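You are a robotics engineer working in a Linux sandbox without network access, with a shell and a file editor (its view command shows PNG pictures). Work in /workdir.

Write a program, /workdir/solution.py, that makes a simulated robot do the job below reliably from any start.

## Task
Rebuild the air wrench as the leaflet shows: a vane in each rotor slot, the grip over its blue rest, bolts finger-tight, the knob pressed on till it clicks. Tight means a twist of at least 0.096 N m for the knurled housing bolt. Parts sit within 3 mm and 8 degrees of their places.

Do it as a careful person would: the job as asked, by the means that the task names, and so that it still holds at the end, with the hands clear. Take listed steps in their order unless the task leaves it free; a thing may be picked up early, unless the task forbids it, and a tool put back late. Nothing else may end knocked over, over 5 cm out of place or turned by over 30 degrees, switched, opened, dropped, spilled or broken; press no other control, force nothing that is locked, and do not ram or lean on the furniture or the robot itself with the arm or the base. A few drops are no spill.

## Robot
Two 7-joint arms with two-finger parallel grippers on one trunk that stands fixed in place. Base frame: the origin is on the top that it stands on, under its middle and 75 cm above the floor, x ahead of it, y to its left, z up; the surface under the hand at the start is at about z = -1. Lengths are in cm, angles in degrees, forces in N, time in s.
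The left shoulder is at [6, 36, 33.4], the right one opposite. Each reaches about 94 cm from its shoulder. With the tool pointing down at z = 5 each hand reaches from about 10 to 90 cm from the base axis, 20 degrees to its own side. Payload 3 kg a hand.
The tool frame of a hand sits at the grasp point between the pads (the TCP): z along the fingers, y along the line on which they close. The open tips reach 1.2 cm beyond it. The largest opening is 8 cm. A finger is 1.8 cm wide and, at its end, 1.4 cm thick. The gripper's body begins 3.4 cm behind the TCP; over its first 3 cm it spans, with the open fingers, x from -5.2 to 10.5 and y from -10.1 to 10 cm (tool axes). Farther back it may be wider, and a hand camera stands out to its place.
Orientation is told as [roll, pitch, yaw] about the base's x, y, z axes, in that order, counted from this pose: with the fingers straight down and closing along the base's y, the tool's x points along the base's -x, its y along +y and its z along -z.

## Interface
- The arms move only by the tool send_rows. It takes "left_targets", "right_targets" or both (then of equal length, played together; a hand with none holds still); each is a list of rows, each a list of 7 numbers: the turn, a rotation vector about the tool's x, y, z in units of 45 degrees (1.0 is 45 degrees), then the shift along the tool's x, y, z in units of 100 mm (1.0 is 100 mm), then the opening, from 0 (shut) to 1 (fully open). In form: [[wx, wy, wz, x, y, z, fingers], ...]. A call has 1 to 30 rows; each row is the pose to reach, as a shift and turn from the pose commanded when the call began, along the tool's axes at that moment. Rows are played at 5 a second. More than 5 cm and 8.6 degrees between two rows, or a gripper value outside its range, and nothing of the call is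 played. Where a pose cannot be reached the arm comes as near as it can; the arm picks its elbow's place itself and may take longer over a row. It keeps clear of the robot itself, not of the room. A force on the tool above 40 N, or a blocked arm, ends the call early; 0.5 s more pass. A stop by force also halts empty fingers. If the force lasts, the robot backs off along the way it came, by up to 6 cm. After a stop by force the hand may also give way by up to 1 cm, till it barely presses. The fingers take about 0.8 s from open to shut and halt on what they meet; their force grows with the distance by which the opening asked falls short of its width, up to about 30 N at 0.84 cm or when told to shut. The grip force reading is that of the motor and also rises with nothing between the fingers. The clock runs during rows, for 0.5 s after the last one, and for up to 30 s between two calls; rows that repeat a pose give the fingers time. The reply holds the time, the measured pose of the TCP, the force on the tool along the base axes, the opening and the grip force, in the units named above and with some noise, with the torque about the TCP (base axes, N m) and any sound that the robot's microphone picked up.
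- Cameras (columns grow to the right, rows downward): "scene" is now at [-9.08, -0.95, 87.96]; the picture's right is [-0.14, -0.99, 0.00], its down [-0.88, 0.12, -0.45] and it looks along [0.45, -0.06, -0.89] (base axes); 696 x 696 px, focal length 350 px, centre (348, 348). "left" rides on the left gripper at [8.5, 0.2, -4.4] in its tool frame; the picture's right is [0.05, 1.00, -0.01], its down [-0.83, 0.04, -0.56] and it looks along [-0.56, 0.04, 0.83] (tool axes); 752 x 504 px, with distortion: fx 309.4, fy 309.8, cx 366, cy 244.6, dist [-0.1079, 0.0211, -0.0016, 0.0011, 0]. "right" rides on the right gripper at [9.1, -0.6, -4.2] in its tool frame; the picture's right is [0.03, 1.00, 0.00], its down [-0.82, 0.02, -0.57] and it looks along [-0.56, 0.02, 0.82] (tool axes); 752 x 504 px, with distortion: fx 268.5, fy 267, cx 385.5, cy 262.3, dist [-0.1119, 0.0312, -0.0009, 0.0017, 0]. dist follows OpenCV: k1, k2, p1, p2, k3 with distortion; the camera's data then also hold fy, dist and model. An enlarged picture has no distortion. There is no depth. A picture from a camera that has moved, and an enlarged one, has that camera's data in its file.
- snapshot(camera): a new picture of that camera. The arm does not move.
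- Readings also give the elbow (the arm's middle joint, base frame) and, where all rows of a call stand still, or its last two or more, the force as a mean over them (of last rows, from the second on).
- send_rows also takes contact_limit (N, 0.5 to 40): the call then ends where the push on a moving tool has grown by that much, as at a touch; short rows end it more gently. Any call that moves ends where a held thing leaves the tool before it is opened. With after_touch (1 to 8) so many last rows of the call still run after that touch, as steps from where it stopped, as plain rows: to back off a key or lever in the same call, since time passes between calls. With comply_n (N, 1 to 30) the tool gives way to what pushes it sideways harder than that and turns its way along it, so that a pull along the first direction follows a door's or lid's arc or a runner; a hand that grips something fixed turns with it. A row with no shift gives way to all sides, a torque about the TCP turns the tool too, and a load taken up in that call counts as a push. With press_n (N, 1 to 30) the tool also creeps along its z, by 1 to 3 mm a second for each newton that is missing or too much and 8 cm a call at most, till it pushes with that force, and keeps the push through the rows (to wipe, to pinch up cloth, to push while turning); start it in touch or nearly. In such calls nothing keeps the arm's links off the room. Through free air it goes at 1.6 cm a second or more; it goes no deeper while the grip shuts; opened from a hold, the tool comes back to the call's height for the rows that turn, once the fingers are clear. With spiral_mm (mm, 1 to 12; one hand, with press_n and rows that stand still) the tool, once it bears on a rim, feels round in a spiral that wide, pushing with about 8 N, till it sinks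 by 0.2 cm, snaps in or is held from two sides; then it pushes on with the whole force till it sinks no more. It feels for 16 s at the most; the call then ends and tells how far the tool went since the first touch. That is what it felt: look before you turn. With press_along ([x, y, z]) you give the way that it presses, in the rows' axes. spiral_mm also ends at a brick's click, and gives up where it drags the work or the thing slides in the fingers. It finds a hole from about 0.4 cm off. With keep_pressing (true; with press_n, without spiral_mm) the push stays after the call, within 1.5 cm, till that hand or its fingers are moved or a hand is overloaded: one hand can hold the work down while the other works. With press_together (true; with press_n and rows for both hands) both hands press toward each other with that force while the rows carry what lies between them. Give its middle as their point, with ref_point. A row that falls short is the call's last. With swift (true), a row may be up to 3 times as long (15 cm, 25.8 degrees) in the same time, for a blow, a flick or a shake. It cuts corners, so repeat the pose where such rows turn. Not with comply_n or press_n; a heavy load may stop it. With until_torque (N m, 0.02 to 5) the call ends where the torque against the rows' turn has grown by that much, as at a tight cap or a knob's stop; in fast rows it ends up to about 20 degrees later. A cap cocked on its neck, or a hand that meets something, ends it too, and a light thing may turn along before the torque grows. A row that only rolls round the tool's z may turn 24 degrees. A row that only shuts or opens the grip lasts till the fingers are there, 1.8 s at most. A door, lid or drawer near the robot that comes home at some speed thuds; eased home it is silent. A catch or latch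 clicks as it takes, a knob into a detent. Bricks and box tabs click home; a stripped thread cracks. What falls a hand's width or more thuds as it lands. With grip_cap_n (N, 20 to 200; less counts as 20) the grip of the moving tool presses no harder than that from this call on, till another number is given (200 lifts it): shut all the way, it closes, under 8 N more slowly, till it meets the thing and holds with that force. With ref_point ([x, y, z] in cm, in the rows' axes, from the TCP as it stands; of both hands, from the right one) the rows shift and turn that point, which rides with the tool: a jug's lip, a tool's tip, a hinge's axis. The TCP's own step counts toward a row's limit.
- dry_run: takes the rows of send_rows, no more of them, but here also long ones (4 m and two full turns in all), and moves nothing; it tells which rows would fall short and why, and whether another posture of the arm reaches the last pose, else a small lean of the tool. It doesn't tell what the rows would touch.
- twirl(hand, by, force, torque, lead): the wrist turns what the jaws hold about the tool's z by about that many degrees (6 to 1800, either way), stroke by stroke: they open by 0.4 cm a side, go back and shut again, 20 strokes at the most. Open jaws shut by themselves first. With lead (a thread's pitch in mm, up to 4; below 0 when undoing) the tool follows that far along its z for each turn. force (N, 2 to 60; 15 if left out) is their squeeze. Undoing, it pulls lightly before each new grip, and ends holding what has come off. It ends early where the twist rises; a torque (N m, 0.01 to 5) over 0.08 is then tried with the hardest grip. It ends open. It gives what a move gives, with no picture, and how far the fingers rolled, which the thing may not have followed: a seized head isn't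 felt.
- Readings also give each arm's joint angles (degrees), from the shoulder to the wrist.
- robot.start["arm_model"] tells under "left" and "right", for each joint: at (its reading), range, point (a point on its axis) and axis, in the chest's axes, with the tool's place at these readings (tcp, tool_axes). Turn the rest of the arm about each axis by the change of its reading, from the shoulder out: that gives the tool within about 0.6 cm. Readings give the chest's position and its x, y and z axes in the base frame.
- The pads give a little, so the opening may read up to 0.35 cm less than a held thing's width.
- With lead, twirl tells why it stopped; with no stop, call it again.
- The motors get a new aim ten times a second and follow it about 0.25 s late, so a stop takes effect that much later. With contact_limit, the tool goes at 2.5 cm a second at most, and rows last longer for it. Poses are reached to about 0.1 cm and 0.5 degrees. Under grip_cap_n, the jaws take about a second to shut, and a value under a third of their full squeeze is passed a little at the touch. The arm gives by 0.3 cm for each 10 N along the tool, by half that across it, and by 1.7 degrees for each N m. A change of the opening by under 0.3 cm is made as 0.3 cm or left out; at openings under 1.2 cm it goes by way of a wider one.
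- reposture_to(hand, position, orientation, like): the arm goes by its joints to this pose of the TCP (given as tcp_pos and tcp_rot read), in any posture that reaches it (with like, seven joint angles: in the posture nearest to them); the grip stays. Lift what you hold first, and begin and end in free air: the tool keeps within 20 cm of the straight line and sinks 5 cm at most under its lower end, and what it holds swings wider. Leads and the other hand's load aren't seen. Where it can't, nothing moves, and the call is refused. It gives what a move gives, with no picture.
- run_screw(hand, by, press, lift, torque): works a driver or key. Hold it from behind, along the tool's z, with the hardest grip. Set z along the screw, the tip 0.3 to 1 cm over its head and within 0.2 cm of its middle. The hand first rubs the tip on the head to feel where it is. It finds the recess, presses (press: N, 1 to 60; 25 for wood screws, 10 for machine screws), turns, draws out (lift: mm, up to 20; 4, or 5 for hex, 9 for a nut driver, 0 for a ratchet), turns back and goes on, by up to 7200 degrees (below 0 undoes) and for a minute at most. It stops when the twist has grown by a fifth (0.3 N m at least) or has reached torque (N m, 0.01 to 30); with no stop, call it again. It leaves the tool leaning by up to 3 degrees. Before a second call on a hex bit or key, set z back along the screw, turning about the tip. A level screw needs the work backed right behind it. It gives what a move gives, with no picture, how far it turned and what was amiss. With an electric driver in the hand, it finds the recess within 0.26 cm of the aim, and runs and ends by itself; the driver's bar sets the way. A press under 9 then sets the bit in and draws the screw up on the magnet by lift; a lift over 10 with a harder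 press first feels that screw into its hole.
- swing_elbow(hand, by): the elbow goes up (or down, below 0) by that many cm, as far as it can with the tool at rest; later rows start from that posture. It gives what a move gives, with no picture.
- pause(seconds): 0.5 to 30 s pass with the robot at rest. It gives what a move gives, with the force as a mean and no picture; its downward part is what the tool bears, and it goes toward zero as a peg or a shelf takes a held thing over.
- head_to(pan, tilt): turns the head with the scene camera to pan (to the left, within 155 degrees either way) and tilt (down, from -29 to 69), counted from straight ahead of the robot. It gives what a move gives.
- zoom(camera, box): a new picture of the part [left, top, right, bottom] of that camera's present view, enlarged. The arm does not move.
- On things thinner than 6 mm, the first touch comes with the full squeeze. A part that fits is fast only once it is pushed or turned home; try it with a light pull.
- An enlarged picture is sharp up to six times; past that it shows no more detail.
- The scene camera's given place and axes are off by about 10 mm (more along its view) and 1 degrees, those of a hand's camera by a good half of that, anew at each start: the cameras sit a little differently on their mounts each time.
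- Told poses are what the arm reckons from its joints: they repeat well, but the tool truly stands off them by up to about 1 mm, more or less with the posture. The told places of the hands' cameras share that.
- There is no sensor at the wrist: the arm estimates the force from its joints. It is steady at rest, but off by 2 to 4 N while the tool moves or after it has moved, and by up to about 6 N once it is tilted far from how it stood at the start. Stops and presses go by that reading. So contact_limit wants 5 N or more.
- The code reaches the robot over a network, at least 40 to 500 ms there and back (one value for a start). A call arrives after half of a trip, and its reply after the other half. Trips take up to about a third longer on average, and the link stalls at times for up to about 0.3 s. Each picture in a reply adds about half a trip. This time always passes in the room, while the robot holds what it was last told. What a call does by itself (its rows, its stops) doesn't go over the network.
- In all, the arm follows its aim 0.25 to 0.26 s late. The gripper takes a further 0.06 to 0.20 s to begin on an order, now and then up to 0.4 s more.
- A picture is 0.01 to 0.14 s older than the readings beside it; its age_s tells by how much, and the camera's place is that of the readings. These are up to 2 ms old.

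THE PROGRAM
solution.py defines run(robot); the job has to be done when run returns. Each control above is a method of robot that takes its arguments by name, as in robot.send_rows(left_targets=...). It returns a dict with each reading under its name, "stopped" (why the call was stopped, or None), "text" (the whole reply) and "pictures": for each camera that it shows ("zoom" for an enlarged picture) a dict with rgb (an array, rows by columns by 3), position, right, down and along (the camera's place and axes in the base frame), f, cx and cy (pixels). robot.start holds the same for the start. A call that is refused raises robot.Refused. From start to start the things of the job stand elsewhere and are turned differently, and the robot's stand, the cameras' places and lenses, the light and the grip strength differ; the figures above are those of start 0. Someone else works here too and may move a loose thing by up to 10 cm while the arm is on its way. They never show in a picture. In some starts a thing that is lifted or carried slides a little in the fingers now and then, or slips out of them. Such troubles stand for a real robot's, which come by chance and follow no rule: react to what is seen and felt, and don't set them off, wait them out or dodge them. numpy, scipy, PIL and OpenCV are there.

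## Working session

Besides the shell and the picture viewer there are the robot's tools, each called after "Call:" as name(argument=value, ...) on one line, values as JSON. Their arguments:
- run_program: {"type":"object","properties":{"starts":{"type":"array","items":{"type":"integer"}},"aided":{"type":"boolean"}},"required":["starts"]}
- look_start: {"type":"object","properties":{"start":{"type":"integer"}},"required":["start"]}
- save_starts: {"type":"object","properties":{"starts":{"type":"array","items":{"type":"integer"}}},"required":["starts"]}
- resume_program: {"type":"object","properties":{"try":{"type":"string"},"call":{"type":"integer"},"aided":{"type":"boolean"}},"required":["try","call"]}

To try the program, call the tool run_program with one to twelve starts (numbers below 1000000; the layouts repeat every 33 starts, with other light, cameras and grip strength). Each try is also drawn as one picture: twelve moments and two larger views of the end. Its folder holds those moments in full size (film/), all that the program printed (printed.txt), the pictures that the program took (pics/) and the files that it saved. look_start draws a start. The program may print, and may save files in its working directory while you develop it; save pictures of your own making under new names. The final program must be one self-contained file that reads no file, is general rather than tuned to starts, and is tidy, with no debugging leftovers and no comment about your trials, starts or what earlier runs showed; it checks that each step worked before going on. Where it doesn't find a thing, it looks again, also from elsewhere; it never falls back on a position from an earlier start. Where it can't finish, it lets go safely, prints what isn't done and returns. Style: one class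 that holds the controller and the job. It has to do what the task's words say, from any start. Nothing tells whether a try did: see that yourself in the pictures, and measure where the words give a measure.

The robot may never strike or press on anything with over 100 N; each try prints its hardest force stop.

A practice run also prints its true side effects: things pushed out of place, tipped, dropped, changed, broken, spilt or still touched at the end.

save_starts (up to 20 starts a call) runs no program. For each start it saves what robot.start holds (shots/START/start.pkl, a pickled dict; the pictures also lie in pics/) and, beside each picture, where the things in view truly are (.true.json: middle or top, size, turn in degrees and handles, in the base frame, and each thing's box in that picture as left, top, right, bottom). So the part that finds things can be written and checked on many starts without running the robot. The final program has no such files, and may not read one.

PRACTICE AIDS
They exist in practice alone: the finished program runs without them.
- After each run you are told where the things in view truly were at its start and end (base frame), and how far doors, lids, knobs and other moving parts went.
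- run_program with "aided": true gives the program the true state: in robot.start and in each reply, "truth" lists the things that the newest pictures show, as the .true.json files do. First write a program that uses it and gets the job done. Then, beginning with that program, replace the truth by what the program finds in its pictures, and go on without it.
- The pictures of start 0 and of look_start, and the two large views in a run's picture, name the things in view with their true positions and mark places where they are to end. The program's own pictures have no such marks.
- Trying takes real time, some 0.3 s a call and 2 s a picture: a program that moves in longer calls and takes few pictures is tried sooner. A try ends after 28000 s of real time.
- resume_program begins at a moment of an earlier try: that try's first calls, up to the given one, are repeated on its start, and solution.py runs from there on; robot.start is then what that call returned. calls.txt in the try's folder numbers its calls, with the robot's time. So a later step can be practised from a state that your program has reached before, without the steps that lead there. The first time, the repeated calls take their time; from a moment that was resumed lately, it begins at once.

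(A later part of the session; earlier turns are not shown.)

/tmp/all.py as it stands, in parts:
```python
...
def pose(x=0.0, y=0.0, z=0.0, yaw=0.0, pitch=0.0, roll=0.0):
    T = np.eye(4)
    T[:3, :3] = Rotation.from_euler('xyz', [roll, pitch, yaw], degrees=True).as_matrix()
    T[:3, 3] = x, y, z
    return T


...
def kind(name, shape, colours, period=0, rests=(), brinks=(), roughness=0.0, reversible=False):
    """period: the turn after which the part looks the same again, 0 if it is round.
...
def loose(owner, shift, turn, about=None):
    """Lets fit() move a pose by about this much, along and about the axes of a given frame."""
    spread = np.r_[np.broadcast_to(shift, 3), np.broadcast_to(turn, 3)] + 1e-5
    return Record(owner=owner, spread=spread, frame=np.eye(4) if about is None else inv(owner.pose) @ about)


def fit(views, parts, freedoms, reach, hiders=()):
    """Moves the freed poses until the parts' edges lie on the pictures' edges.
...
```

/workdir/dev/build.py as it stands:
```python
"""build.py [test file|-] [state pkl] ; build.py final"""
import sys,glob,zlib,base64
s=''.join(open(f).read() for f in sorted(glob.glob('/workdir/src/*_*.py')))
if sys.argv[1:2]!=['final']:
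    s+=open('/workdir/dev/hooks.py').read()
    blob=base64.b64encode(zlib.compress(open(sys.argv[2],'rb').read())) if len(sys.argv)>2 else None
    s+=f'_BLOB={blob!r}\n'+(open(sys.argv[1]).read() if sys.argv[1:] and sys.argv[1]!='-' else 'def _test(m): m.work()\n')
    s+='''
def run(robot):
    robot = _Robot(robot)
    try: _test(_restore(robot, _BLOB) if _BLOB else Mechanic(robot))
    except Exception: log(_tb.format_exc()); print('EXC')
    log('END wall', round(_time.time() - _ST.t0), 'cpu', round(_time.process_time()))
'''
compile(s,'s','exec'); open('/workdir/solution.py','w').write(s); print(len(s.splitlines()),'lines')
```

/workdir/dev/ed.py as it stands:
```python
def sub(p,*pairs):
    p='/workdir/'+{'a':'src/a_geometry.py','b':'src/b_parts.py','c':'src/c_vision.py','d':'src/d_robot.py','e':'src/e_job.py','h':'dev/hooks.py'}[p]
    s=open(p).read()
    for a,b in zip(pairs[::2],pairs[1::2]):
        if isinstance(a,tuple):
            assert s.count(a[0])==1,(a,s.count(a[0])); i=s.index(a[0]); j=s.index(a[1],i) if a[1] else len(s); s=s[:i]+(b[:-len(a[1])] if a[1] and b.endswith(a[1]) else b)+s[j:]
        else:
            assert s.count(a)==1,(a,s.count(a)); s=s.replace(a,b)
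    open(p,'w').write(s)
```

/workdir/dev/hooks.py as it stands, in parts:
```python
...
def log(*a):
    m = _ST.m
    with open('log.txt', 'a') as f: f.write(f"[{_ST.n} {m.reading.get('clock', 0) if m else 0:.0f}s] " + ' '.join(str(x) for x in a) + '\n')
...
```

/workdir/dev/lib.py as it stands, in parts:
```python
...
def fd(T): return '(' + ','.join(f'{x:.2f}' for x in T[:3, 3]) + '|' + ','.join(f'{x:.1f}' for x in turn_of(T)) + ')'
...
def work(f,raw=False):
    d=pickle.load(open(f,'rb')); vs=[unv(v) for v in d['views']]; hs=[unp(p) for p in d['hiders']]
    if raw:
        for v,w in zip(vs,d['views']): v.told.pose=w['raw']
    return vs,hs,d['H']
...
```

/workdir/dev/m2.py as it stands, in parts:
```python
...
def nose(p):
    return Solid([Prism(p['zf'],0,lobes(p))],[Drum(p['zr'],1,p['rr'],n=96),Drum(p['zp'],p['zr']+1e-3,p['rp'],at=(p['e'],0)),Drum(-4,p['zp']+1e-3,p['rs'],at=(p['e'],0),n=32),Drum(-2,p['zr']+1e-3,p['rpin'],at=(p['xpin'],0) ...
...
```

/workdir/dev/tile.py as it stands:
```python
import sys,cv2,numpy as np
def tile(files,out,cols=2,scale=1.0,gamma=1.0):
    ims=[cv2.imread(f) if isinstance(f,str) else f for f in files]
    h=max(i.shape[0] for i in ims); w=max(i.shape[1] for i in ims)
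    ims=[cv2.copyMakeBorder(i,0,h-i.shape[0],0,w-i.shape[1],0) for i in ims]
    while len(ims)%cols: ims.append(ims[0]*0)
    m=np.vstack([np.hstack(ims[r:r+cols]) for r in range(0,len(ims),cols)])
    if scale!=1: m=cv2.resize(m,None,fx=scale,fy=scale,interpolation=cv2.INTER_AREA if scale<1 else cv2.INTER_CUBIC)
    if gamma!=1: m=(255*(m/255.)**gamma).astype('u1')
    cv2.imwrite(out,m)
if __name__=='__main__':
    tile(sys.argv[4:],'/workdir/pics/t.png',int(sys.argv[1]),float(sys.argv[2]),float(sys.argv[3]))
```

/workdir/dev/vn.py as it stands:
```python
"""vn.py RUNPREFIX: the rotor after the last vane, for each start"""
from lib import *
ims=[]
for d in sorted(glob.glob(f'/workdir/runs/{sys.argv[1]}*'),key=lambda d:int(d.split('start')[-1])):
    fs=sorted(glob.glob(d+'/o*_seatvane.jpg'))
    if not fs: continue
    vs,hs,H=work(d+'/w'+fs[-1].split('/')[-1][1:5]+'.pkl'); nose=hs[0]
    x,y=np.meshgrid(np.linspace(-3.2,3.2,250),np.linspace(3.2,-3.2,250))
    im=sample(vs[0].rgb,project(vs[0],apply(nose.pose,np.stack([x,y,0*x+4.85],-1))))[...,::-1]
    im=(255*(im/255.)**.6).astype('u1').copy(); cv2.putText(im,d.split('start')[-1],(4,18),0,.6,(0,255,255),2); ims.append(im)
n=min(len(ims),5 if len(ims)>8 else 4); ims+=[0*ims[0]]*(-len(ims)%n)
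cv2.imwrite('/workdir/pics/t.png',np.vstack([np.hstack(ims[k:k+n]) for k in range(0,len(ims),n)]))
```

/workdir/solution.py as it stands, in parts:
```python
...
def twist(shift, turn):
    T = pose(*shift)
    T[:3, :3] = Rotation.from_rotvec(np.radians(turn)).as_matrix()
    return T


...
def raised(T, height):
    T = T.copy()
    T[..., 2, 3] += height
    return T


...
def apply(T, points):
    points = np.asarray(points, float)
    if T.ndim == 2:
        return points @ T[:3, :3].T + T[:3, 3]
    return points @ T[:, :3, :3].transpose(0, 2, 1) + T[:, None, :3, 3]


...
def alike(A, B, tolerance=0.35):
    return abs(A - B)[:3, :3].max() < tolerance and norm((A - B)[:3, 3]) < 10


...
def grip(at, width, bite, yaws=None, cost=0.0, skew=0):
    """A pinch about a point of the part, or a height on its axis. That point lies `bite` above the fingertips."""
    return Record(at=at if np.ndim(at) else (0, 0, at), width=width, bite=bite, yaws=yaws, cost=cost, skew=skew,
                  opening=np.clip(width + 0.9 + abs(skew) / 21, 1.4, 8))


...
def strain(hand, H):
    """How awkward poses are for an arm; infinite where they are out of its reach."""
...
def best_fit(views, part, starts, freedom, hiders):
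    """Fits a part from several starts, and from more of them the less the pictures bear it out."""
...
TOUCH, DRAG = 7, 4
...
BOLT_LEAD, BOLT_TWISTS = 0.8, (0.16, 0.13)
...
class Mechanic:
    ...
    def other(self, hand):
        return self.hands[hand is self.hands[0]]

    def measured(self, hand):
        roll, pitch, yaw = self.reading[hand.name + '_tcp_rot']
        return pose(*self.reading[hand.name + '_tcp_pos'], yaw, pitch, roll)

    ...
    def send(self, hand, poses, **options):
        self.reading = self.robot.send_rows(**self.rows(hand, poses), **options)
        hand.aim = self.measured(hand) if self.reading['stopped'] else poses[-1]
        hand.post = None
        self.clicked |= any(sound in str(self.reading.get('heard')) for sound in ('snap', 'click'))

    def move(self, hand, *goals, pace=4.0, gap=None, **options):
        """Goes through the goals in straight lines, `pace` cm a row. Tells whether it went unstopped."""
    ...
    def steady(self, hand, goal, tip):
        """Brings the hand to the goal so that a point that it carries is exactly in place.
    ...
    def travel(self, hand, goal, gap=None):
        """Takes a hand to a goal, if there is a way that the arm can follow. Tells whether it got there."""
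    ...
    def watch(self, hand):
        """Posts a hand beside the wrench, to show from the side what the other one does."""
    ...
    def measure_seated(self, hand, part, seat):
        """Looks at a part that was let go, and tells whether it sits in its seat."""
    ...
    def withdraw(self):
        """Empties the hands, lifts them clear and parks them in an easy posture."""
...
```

```bash
cd /workdir/dev; cat > t44.py <<'EOF'
from lib import *
tot=0
for d in sorted(glob.glob('../runs/048_*'))[int(sys.argv[1])::2]:
    L=open(d+'/log.txt').read().splitlines()
    for i,l in enumerate(L):
        if 'load ok' in l:
            n=int(l[1:].split()[0]); vs,hs,H=work(f'{d}/w{n:04d}.pkl'); part=hs[-4]; pinch=H@pose(z=-.8); T=part.pose; out=[]; tot+=1
            for sh,tu in ((.012,.1),(.04,.4)):
                T=part.pose; fit(vs,[part],[loose(part,sh,tu,pinch)],.1,hs); out.append(part.support)
            if out[1]>out[0]+.08: print(d[12:],n,part.kind.name[:4],np.round(out,2),fd(inv(T)@part.pose))
print(tot)
EOF
export OMP_NUM_THREADS=1; python3 t44.py 0 > /tmp/a.txt & python3 t44.py 1; wait; cat /tmp/a.txt
```

```text
start17 185 pin [0.42 0.51] (-0.05,-0.07,0.01|-0.4,0.2,0.0)
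start17 188 pin [0.37 0.47] (-0.04,-0.05,0.01|-0.2,0.2,0.0)
start17 719 vane [0.27 0.42] (-0.04,-0.03,0.04|-0.1,0.2,-0.1)
start17 929 vane [0.47 0.55] (-0.00,-0.02,0.05|-0.2,0.2,-0.1)
start19 470 roto [0.35 0.48] (0.12,-0.10,0.01|-0.8,-0.9,0.3)
start19 475 roto [0.38 0.48] (0.11,-0.09,0.00|-0.7,-0.8,0.4)
start19 482 roto [0.38 0.49] (0.10,-0.08,0.00|-0.6,-0.7,0.2)
start19 651 vane [0.44 0.55] (-0.01,-0.02,-0.04|-0.2,0.1,0.1)
start19 656 vane [0.47 0.56] (-0.01,-0.01,-0.06|-0.2,0.2,0.1)
start48 327 pin [0.44 0.56] (0.07,0.05,-0.05|-0.1,-0.2,0.0)
177
start16 783 vane [0.36 0.45] (-0.02,-0.05,-0.01|-0.7,0.2,-0.3)
start18 720 vane [0.34 0.44] (-0.01,-0.01,0.01|-0.6,-0.0,0.6)
start18 728 vane [0.35 0.43] (-0.01,-0.01,-0.00|-0.8,-0.1,0.6)
start18 860 vane [0.32 0.4 ] (0.06,-0.04,-0.03|-0.6,-0.0,-0.1)
start34 331 fron [0.72 0.82] (-0.04,0.01,0.00|0.0,0.1,-0.0)
start47 635 vane [0.45 0.56] (-0.02,-0.07,0.03|-0.4,-0.1,0.2)
start47 957 bear [0.58 0.7 ] (-0.00,0.02,-0.00|0.7,0.1,0.0)
192
```

```bash
cd /workdir/dev; cat > e24.py <<'EOF'
from ed import sub
sub('e','''        unmoved, support = part.pose, part.support
        best_fit(views, part, starts, free, hiders)''','''        unmoved = part.pose
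        fit(views, [part], [loose(part, 0.04, 0.4, pinch)], 0.1, hiders)
        support = part.support
        best_fit(views, part, starts, free, hiders)''',
('''    def tighten(self, bolt):''','''    def withdraw(self):'''),'''    def reach_round(self, hand, H):
        if not self.travel(hand, raised(H, 3), gap=2.4) or not self.move(hand, H, pace=0.5, contact_limit=TOUCH):
            raise LookupError('the fingers did not get to the bolt')
        self.steady(hand, H, H[:3, 3])

    def run_down(self, hand, H):
        """Twirls a bolt until it turns hard. Tells whether nothing else got in the way."""
        for _ in range(7):
            self.reach_round(hand, H)
            self.reading = self.robot.twirl(hand=hand.name, by=600, force=15, lead=BOLT_LEAD)
            hand.aim, hand.gap = self.measured(hand), 2.4
            if self.reading['stopped']:
                return 'too hard' in self.reading['stopped']
        return True

    def snug(self, hand, H):
        """Turns a bolt on with the hardest grip. Tells whether it has twice borne the twist."""
        self.reach_round(hand, H)
        stops = 0
        for torque in np.linspace(*BOLT_TWISTS, 8):
            self.move(hand, H @ pose(yaw=25))
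            self.move(hand, hand.aim, gap=0)
            self.send(hand, [H @ pose(yaw=a) for a in range(23, -26, -2)], until_torque=float(torque))
            stops += 'torque' in (self.reading['stopped'] or '')
            self.move(hand, hand.aim, gap=2.4)
            if stops == 2:
                return True
        return False

    def tighten(self, bolt):
        """Runs a bolt down, with the fingers above the cover's hub, and then makes it tight with a deep grip."""
        head, cover_top = apply(bolt.pose, (0, 0, 8.9)), self.nose.pose[2, 3] + 7.2
        x, y, _ = head - self.nose.pose[:3, 3]
        pinches = [(hand, pose(*head[:2], cover_top + 1.45, np.degrees(np.arctan2(y, x)) + a)) for hand in self.hands for a in (0, 180)]
        hand, deep = min(pinches, key=lambda pinch: 4 * strain(*pinch) + (pinch[0].post is not None)
                         + 2 * sum(way.hand is pinch[0] and alike(way.pick, pinch[1]) for way in self.tried_ways))
        self.tried_ways.append(Record(hand=hand, pick=deep))
        self.watch(self.other(hand))
        tight = self.run_down(hand, raised(deep, 1)) and self.snug(hand, deep)
        self.move(hand, raised(hand.aim, 3), raised(deep, 6), pace=1.5)
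        if not self.measure_seated(hand, bolt, pose(*head[:2], cover_top - 8)) or not tight:
            raise LookupError('a bolt is not tight')
        self.tight.append(bolt)

''',
'''            except (LookupError, self.robot.Refused) as trouble:''','''            except (LookupError, ValueError, cv2.error, self.robot.Refused) as trouble:''')
sub('h',"except LookupError as e: log('TROUBLE'","except Exception as e: log('TROUBLE'")
EOF
python3 e24.py; python3 build.py -; python3 -c "
import ast,sys
ast.parse(open('/workdir/solution.py').read())"; python3 -m pyflakes ../solution.py 2>/dev/null | head
```

```text
2248 lines
```

Call:
run_program(starts=[20,21,22,23,24,25,26])

```text
start 20: the program ran to its end; ended at 222 s after 124 calls; force stops 0; side effects: none; picture: runs/049_start20/film.png
truly, at the start (base frame, cm): motor bearing middle [29.1, -7.8, 0.3], turned -49.0 degrees; brass front plate middle [14.2, 16.0, 0.3], turned -92.0 degrees; slotted rotor middle [17.8, -38.5, 4.0], turned -135.0 degrees; rotor vane middle [26.7, 5.2, 2.7], turned -6.0 degrees; rotor vane middle [26.4, 1.8, 2.7], turned -6.0 degrees; rotor vane middle [26.0, -1.7, 2.7], turned -6.0 degrees; rotor vane middle [25.6, -5.2, 2.7], turned -6.0 degrees; rotor vane middle [25.3, -8.7, 2.7], turned -6.0 degrees; rotor vane middle [25.4, -14.2, 2.7], turned -9.0 degrees; silver rear plate middle [45.7, 15.2, 0.7], turned 32.0 degrees; motor bearing middle [40.4, 29.4, 0.3], turned 123.0 degrees; teal wrench housing middle [47.6, -45.6, 2.7], turned -107.0 degrees; black back cover middle [47.9, -28.8, 1.2], turned 2.0 degrees; knurled housing bolt middle [23.7, -34.0, 4.8], turned -96.0 degrees; knurled housing bolt middle [23.3, -38.0, 4.8], turned -96.0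 degrees; knurled housing bolt middle [22.9, -41.9, 4.8], turned -96.0 degrees
truly, at the end (base frame, cm): motor bearing middle [29.1, -7.8, 0.3], turned -49.0 degrees; brass front plate middle [14.2, 16.0, 0.3], turned -92.0 degrees; slotted rotor middle [17.8, -38.5, 4.0], turned -135.0 degrees; rotor vane middle [26.4, 1.8, 2.7], turned -6.0 degrees; rotor vane middle [26.0, -1.7, 2.7], turned -6.0 degrees; rotor vane middle [25.6, -5.2, 2.7], turned -6.0 degrees; rotor vane middle [25.3, -8.7, 2.7], turned -6.0 degrees; rotor vane middle [25.4, -14.2, 2.7], turned -9.0 degrees; silver rear plate middle [45.7, 15.2, 0.7], turned 32.0 degrees; motor bearing middle [40.4, 29.4, 0.3], turned 123.0 degrees; teal wrench housing middle [47.6, -45.6, 2.7], turned -107.0 degrees; black back cover middle [47.9, -28.8, 1.2], turned 2.0 degrees; knurled housing bolt middle [23.7, -34.0, 4.8], turned -96.0 degrees; knurled housing bolt middle [23.3, -38.0, 4.8], turned -96.0 degrees; knurled housing bolt middle [22.9, -41.9, 4.8], turned -96.0 degrees; red power knob middle [43.0, 4.1, 0.7], turned -159.0 degrees
EXC

start 21: the program ran to its end; ended at 2169 s after 1398 calls; force stops 0; side effects: none; picture: runs/049_start21/film.png
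truly, at the start (base frame, cm): motor bearing middle [11.2, 12.7, 0.2], turned -126.0 degrees; brass front plate middle [32.9, 10.3, 0.2], turned 124.0 degrees; slotted rotor middle [48.4, -13.6, 3.9], turned 87.0 degrees; dark motor cylinder middle [45.1, 34.1, 2.0], turned -63.0 degrees; silver rear plate middle [10.6, -6.2, 0.6], turned 51.0 degrees; motor bearing middle [27.8, 2.3, 0.2], turned 46.0 degrees; teal wrench housing middle [35.2, -34.2, 3.1], turned -101.0 degrees; black back cover middle [61.1, -31.6, 1.1], turned 89.0 degrees; knurled housing bolt middle [25.1, -31.7, 4.7], turned -91.0 degrees; knurled housing bolt middle [25.0, -35.7, 4.7], turned -91.0 degrees; knurled housing bolt middle [25.0, -39.7, 4.7], turned -91.0 degrees; red power knob middle [49.5, -1.2, 0.6], turned -67.0 degrees; leaflet middle [64.7, -1.5, 12.2], turned -93.0 degrees
truly, at the end (base frame, cm): slotted rotor middle [36.4, -8.3, 8.3], turned 147.0 degrees; dark motor cylinder middle [36.4, -8.3, 8.6], turned -91.0 degrees; teal wrench housing middle [36.5, -2.1, 9.2], turned -91.0 degrees; black back cover middle [36.0, -8.1, 13.8], turned 149.0 degrees; knurled housing bolt middle [36.3, -11.8, 10.0], turned -91.0 degrees; knurled housing bolt middle [39.5, -6.6, 10.0], turned -101.0 degrees; knurled housing bolt middle [33.3, -6.5, 10.0], turned -10.0 degrees; red power knob middle [36.4, -8.3, 14.9], turned -128.0 degrees

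start 22: the program ran to its end; ended at 6199 s after 4171 calls; force stops 0; side effects: the hand isn't clear of wrench cover; picture: runs/049_start22/film.png
truly, at the start (base frame, cm): motor bearing middle [23.2, 36.0, 0.2], turned -35.0 degrees; brass front plate middle [49.5, 25.1, 0.2], turned -125.0 degrees; slotted rotor middle [33.8, 18.9, 4.7], turned -142.0 degrees; dark motor cylinder middle [17.7, 7.9, 2.0], turned -119.0 degrees; rotor vane middle [26.8, 26.9, 2.6], turned -5.0 degrees; rotor vane middle [26.5, 23.4, 2.6], turned -5.0 degrees; rotor vane middle [26.2, 19.9, 2.6], turned -5.0 degrees; rotor vane middle [25.8, 16.4, 2.6], turned -5.0 degrees; rotor vane middle [25.5, 12.9, 2.6], turned -5.0 degrees; rotor vane middle [25.1, 7.4, 2.6], turned 9.0 degrees; silver rear plate middle [40.0, 57.0, 0.6], turned -75.0 degrees; motor bearing middle [37.9, 25.1, 0.2], turned 40.0 degrees; teal wrench housing middle [34.1, -15.2, 2.6], turned -79.0 degrees; black back cover middle [5.1, -15.9, 1.1], turned 123.0 degrees; knurled housing bolt middle [24.4, -12.4, 4.7], turned -95.0 degrees; knurled housing bolt middle [24.0, -16.4, 4.7], turned -95.0 degrees
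truly, at the end (base frame, cm): motor bearing middle [37.3, 10.2, 12.0], turned -97.0 degrees; brass front plate middle [37.3, 10.1, 6.0], turned -96.0 degrees; slotted rotor middle [37.3, 10.2, 8.3], turned 144.0 degrees; rotor vane middle [36.5, 9.0, 8.6], turned -128.0 degrees; rotor vane middle [35.9, 10.3, 8.6], turned -9.0 degrees; rotor vane middle [36.6, 11.6, 8.6], turned -66.0 degrees; rotor vane middle [38.3, 11.5, 8.6], turned -126.0 degrees; rotor vane middle [38.9, 10.0, 8.6], turned 174.0 degrees; rotor vane middle [37.9, 8.8, 8.6], turned 113.0 degrees; silver rear plate middle [37.3, 10.1, 11.6], turned -97.0 degrees; motor bearing middle [37.3, 10.1, 5.2], turned 56.0 degrees; teal wrench housing middle [37.9, 16.3, 9.2], turned -96.0 degrees; black back cover middle [37.0, 10.4, 13.8], turned 144.0 degrees; knurled housing bolt middle [37.0, 6.6, 10.0], turned -86.0 degrees; knurled housing bolt middle [40.5, 11.6, 10.4], turned 8.0 degrees; knurled housing bolt middle [34.4, 12.2, 10.5], turned -49.0 degrees
EXC

start 23: the program ran to its end; ended at 2892 s after 1634 calls; force stops 2, the hardest at 43 N; side effects: none; picture: runs/049_start23/film.png
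truly, at the start (base frame, cm): motor bearing middle [9.0, 16.8, -0.3], turned 172.0 degrees; brass front plate middle [43.1, 35.2, -0.3], turned 15.0 degrees; slotted rotor middle [37.0, 20.1, 4.2], turned -153.0 degrees; dark motor cylinder middle [48.6, 48.2, 1.5], turned 68.0 degrees; silver rear plate middle [27.6, 45.6, 0.1], turned 163.0 degrees; motor bearing middle [36.4, 32.6, -0.3], turned 166.0 degrees; teal wrench housing middle [35.4, -5.7, 2.6], turned -85.0 degrees; black back cover middle [51.0, -19.0, 0.6], turned 146.0 degrees; knurled housing bolt middle [22.6, -8.1, 4.2], turned -93.0 degrees; knurled housing bolt middle [22.3, -12.1, 4.2], turned -93.0 degrees; knurled housing bolt middle [22.1, -16.1, 4.2], turned -93.0 degrees; red power knob middle [13.8, 25.8, 0.1], turned -41.0 degrees; leaflet middle [60.4, 12.4, 12.1], turned -93.0 degrees
truly, at the end (base frame, cm): brass front plate middle [34.7, 14.9, 5.5], turned -94.0 degrees; slotted rotor middle [34.7, 14.9, 7.8], turned -157.0 degrees; dark motor cylinder middle [34.7, 14.8, 8.1], turned -95.0 degrees; motor bearing middle [34.7, 14.9, 4.7], turned 53.0 degrees; teal wrench housing middle [34.9, 21.0, 8.7], turned -93.0 degrees; black back cover middle [34.3, 15.1, 13.3], turned 147.0 degrees; knurled housing bolt middle [34.5, 11.3, 9.5], turned -83.0 degrees; knurled housing bolt middle [37.8, 16.5, 9.5], turned 15.0 degrees; knurled housing bolt middle [31.7, 16.8, 9.5], turned -149.0 degrees; red power knob middle [34.7, 14.8, 14.4], turned -165.0 degrees

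start 24: the program ran to its end; ended at 2248 s after 1412 calls; force stops 0; side effects: none; picture: runs/049_start24/film.png
truly, at the start (base frame, cm): motor bearing middle [31.7, 38.7, 0.2], turned 170.0 degrees; brass front plate middle [41.5, 37.0, 0.2], turned -100.0 degrees; slotted rotor middle [17.0, 4.0, 3.8], turned 159.0 degrees; dark motor cylinder middle [49.5, 7.2, 2.0], turned -55.0 degrees; rotor vane middle [23.9, 0.4, 2.5], turned 6.0 degrees; rotor vane middle [24.3, -3.1, 2.5], turned 6.0 degrees; silver rear plate middle [40.2, 28.3, 0.6], turned -131.0 degrees; motor bearing middle [15.4, 9.3, 0.2], turned -102.0 degrees; teal wrench housing middle [31.8, -39.6, 2.6], turned 180.0 degrees; black back cover middle [45.4, -28.2, 1.1], turned -75.0 degrees; knurled housing bolt middle [27.7, -24.7, 4.7], turned -84.0 degrees; knurled housing bolt middle [28.1, -28.6, 4.7], turned -84.0 degrees; knurled housing bolt middle [28.6, -32.6, 4.7], turned -84.0 degrees; red power knob middle [42.8, 21.3, 0.6], turned -71.0 degrees; leaflet middle [62.2, 12.4, 12.1], turned -83.0 degrees
truly, at the end (base frame, cm): motor bearing middle [36.1, 0.0, 12.0], turned 73.0 degrees; brass front plate middle [36.0, -0.1, 6.0], turned -85.0 degrees; dark motor cylinder middle [36.1, -0.1, 8.6], turned -85.0 degrees; rotor vane middle [37.6, 0.1, 8.5], turned -173.0 degrees; rotor vane middle [36.9, -1.2, 8.5], turned 128.0 degrees; silver rear plate middle [36.1, -0.1, 11.6], turned -85.0 degrees; teal wrench housing middle [35.4, 6.1, 9.2], turned -84.0 degrees; black back cover middle [36.1, -0.5, 13.8], turned -84.0 degrees; knurled housing bolt middle [36.4, -3.6, 10.0], turned -75.0 degrees; knurled housing bolt middle [38.9, 2.1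, 10.0], turned -135.0 degrees; knurled housing bolt middle [32.8, 1.4, 10.0], turned -36.0 degrees; red power knob middle [36.0, -0.1, 14.9], turned -168.0 degrees

start 25: the program ran to its end; ended at 2684 s after 1515 calls; force stops 1, the hardest at 40 N; side effects: none; picture: runs/049_start25/film.png
truly, at the start (base frame, cm): motor bearing middle [14.4, 13.3, -0.3], turned 107.0 degrees; brass front plate middle [51.5, 38.1, -0.3], turned -96.0 degrees; slotted rotor middle [9.9, -19.2, 3.4], turned 138.0 degrees; dark motor cylinder middle [16.2, 3.4, 1.5], turned -26.0 degrees; silver rear plate middle [56.2, -29.4, 0.1], turned -118.0 degrees; motor bearing middle [41.6, 34.1, -0.3], turned -1.0 degrees; teal wrench housing middle [40.2, -21.6, 2.6], turned -100.0 degrees; black back cover middle [47.7, 2.0, 0.6], turned 39.0 degrees; knurled housing bolt middle [25.8, -24.0, 4.2], turned -92.0 degrees; knurled housing bolt middle [25.6, -28.0, 4.2], turned -92.0 degrees; knurled housing bolt middle [25.5, -32.0, 4.2], turned -92.0 degrees; red power knob middle [30.6, 20.5, 0.1], turned -126.0 degrees; leaflet middle [64.6, 1.4, 11.9], turned -99.0 degrees
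truly, at the end (base frame, cm): brass front plate middle [37.5, -0.9, 5.5], turned -92.0 degrees; silver rear plate middle [37.5, -0.9, 11.1], turned -93.0 degrees; motor bearing middle [37.5, -0.9, 11.5], turned -46.0 degrees; teal wrench housing middle [37.8, 5.3, 8.7], turned -92.0 degrees; black back cover middle [37.9, -0.7, 13.3], turned 28.0 degrees; knurled housing bolt middle [37.4, -4.4, 9.5], turned -49.0 degrees; knurled housing bolt middle [40.7, 0.8, 9.5], turned -117.0 degrees; knurled housing bolt middle [34.5, 1.1, 9.5], turned -13.0 degrees; red power knob middle [37.6, -0.8, 14.5], turned -158.0 degrees

start 26: the program ran to its end; ended at 3151 s after 1764 calls; force stops 1, the hardest at 40 N; side effects: none; picture: runs/049_start26/film.png
truly, at the start (base frame, cm): motor bearing middle [23.7, 2.8, 0.2], turned -23.0 degrees; dowel pin middle [27.0, -45.9, 3.1], turned -88.0 degrees; brass front plate middle [41.5, -0.7, 0.2], turned -109.0 degrees; slotted rotor middle [33.3, -36.1, 1.8], turned 124.0 degrees; dark motor cylinder middle [37.6, 10.8, 2.0], turned -131.0 degrees; rotor vane middle [25.0, -10.6, 2.5], turned 2.0 degrees; rotor vane middle [25.1, -14.1, 2.5], turned 2.0 degrees; rotor vane middle [25.2, -17.6, 2.5], turned 2.0 degrees; rotor vane middle [25.3, -21.1, 2.5], turned 2.0 degrees; rotor vane middle [25.4, -24.6, 2.5], turned 2.0 degrees; rotor vane middle [25.5, -28.1, 2.5], turned 2.0 degrees; silver rear plate middle [45.5, -19.6, 0.6], turned 22.0 degrees; motor bearing middle [8.4, 14.0, 0.2], turned 110.0 degrees; teal wrench housing middle [40.8, -46.4, 3.1], turned -91.0 degrees; black back cover middle [49.0, -57.8, 1.1], turned 96.0 degrees; knurled housing bolt middle [27.3, -49.9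, 4.7], turned -88.0 degrees
truly, at the end (base frame, cm): dowel pin middle [37.6, -28.4, 8.1], turned -14.0 degrees; brass front plate middle [37.4, -26.0, 6.0], turned -87.0 degrees; slotted rotor middle [37.5, -26.0, 8.2], turned -93.0 degrees; dark motor cylinder middle [37.4, -26.0, 8.6], turned -87.0 degrees; silver rear plate middle [37.4, -26.0, 11.6], turned -87.0 degrees; teal wrench housing middle [37.2, -19.8, 9.2], turned -88.0 degrees; black back cover middle [37.1, -25.8, 13.8], turned 152.0 degrees; knurled housing bolt middle [37.6, -29.6, 10.0], turned 23.0 degrees; knurled housing bolt middle [40.5, -24.1, 10.0], turned 5.0 degrees; knurled housing bolt middle [34.3, -24.3, 10.0], turned -53.0 degrees; red power knob middle [37.5, -26.0, 14.9], turned -35.0 degrees; leaflet middle [67.2, -26.4, 13.1], turned -87.0 degrees
```

```bash
cd /workdir; ls runs | tail -20; tail -40 runs/049_start20/log.txt
```

```text
043_start17
044_start17
045_start17
046_start17
047_start17
048_start16
048_start17
048_start18
048_start19
048_start34
048_start42
048_start47
048_start48
049_start20
049_start21
049_start22
049_start23
049_start24
049_start25
049_start26
           ~~~~~~~~~~~~^^
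Refused: no such method

[106 212s]    reposture_to right {'hand': 'right', 'position': [50.1655531769377, -52.07494673630643, 40.0], 'orientation': [0, 0, 0.0], 'like': [-20, -10, 0, 120, 0, 65, -20]} [50.19, -52.02, 40.0] F [-0.4, -1.1, 1.9] gap 7.99 None 
[110 219s]    reposture_to left {'hand': 'left', 'position': [50.1655531769377, 52.07494673630643, 40.0], 'orientation': [0, 0, 0.0], 'like': [-20, -10, 0, 120, 0, 65, -20]} [50.13, 52.07, 40.02] F [-0.8, 0.0, 1.4] gap 7.99 None 
[110 221s] REFUSED head_to no such method
[110 221s] TROUBLE Refused('no such method') Traceback (most recent call last):
  File "solution.py", line 2208, in new
    try: return old(*a)
                ~~~^^^^
  File "solution.py", line 1291, in get_to_know_the_bench
    self.reading = self.robot.head_to(pan=0, tilt=64)
                   ~~~~~~~~~~~~~~~~~~^^^^^^^^^^^^^^^^
  File "solution.py", line 2139, in call
    try: out = getattr(s.r, name)(**k)
               ~~~~~~~~~~~~~~~~~~^^^^^
           ~~~~~~~~~~~~^^
Refused: no such method

[110 221s] Traceback (most recent call last):
  File "solution.py", line 2246, in run
    try: _test(_restore(robot, _BLOB) if _BLOB else Mechanic(robot))
         ~~~~~^^^^^^^^^^^^^^^^^^^^^^^^^^^^^^^^^^^^^^^^^^^^^^^^^^^^^^
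  File "solution.py", line 2242, in _test
    def _test(m): m.work()
                  ~~~~~~^^
  File "solution.py", line 2097, in work
    self.persist(self.get_to_know_the_bench)
    ~~~~~~~~~~~~^^^^^^^^^^^^^^^^^^^^^^^^^^^^
  File "solution.py", line 2093, in persist
    raise RuntimeError(troubles[-1])
RuntimeError: no such method

[110 221s] END wall 107 cpu 3
```

```bash
cd /workdir/dev; wc -l ../src/*.py
```

```text
   178 ../src/a_geometry.py
   302 ../src/b_parts.py
   496 ../src/c_vision.py
   441 ../src/d_robot.py
   704 ../src/e_job.py
  2121 total
```

```bash
cd /workdir; head -60 runs/049_start20/log.txt | cut -c1-400; ls runs/049_start20 runs/049_start20/pics | head -40; cat runs/049_start20/calls.txt | head -20 | cut -c1-200
```

```text
[0 0s] REFUSED head_to no such method
[0 0s] TROUBLE Refused('no such method') Traceback (most recent call last):
  File "solution.py", line 2208, in new
    try: return old(*a)
                ~~~^^^^
  File "solution.py", line 1291, in get_to_know_the_bench
    self.reading = self.robot.head_to(pan=0, tilt=64)
                   ~~~~~~~~~~~~~~~~~~^^^^^^^^^^^^^^^^
  File "solution.py", line 2139, in call
    try: out = getattr(s.r, name)(**k)
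               ~~~~~~~~~~~~~~~~~~^^^^^
           ~~~~~~~~~~~~^^
Refused: no such method

[6 10s]    reposture_to right {'hand': 'right', 'position': [50.1655531769377, -52.07494673630643, 40.0], 'orientation': [0, 0, 0.0], 'like': [-20, -10, 0, 120, 0, 65, -20]} [50.22, -52.11, 40.0] F [1.8, -0.3, 1.2] gap 7.99 None 
[10 18s]    reposture_to left {'hand': 'left', 'position': [50.1655531769377, 52.07494673630643, 40.0], 'orientation': [0, 0, 0.0], 'like': [-20, -10, 0, 120, 0, 65, -20]} [50.18, 52.1, 39.98] F [-1.3, 1.0, 0.6] gap 7.99 None 
[10 20s] REFUSED head_to no such method
[10 20s] TROUBLE Refused('no such method') Traceback (most recent call last):
  File "solution.py", line 2208, in new
    try: return old(*a)
                ~~~^^^^
  File "solution.py", line 1291, in get_to_know_the_bench
    self.reading = self.robot.head_to(pan=0, tilt=64)
                   ~~~~~~~~~~~~~~~~~~^^^^^^^^^^^^^^^^
  File "solution.py", line 2139, in call
    try: out = getattr(s.r, name)(**k)
               ~~~~~~~~~~~~~~~~~~^^^^^
           ~~~~~~~~~~~~^^
Refused: no such method

[14 26s]    reposture_to right {'hand': 'right', 'position': [51.97293723448887, -26.228150531565312, 40.0], 'orientation': [0, 0, 31.999999999999993], 'like': [12, -10, 0, 120, 0, 65, -20]} [51.95, -26.24, 39.99] F [0.1, -0.9, 1.2] gap 7.99 None 
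[18 34s]    reposture_to left {'hand': 'left', 'position': [51.97293723448887, 26.228150531565312, 40.0], 'orientation': [0, 0, -31.999999999999993], 'like': [12, -10, 0, 120, 0, 65, -20]} [51.96, 26.21, 39.96] F [1.0, -0.3, 0.8] gap 7.99 None 
[18 36s] REFUSED head_to no such method
[18 36s] TROUBLE Refused('no such method') Traceback (most recent call last):
  File "solution.py", line 2208, in new
    try: return old(*a)
                ~~~^^^^
  File "solution.py", line 1291, in get_to_know_the_bench
    self.reading = self.robot.head_to(pan=0, tilt=64)
                   ~~~~~~~~~~~~~~~~~~^^^^^^^^^^^^^^^^
  File "solution.py", line 2139, in call
    try: out = getattr(s.r, name)(**k)
               ~~~~~~~~~~~~~~~~~~^^^^^
           ~~~~~~~~~~~~^^
Refused: no such method

[22 42s]    reposture_to right {'hand': 'right', 'position': [50.1655531769377, -52.07494673630643, 40.0], 'orientation': [0, 0, 0.0], 'like': [-20, -10, 0, 120, 0, 65, -20]} [50.17, -52.04, 40.0] F [1.6, 0.4, 0.4] gap 7.99 None 
[26 50s]    reposture_to left {'hand': 'left', 'position': [50.1655531769377, 52.07494673630643, 40.0], 'orientation': [0, 0, 0.0], 'like': [-20, -10, 0, 120, 0, 65, -20]} [50.11, 52.09, 40.0] F [1.3, 1.1, 2.3] gap 7.99 None 
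runs/049_start20:
calls.txt
film
film.png
log.txt
pics
printed.txt
solution.py

runs/049_start20/pics:
000_left.json
000_left.png
000_right.json
000_right.png
000_scene.json
000_scene.png
1 2.6 s send_rows
2 5.1 s send_rows
3 5.6 s dry_run
4 9.0 s send_rows
5 10.4 s send_rows
6 11.9 s reposture_to
7 12.5 s dry_run
8 16.6 s send_rows
9 18.1 s send_rows
10 19.8 s reposture_to
11 20.9 s dry_run
12 24.9 s send_rows
13 26.3 s send_rows
14 27.9 s reposture_to
15 28.5 s dry_run
16 32.6 s send_rows
17 34.0 s send_rows
18 35.7 s reposture_to
19 36.7 s dry_run
20 40.7 s send_rows
```

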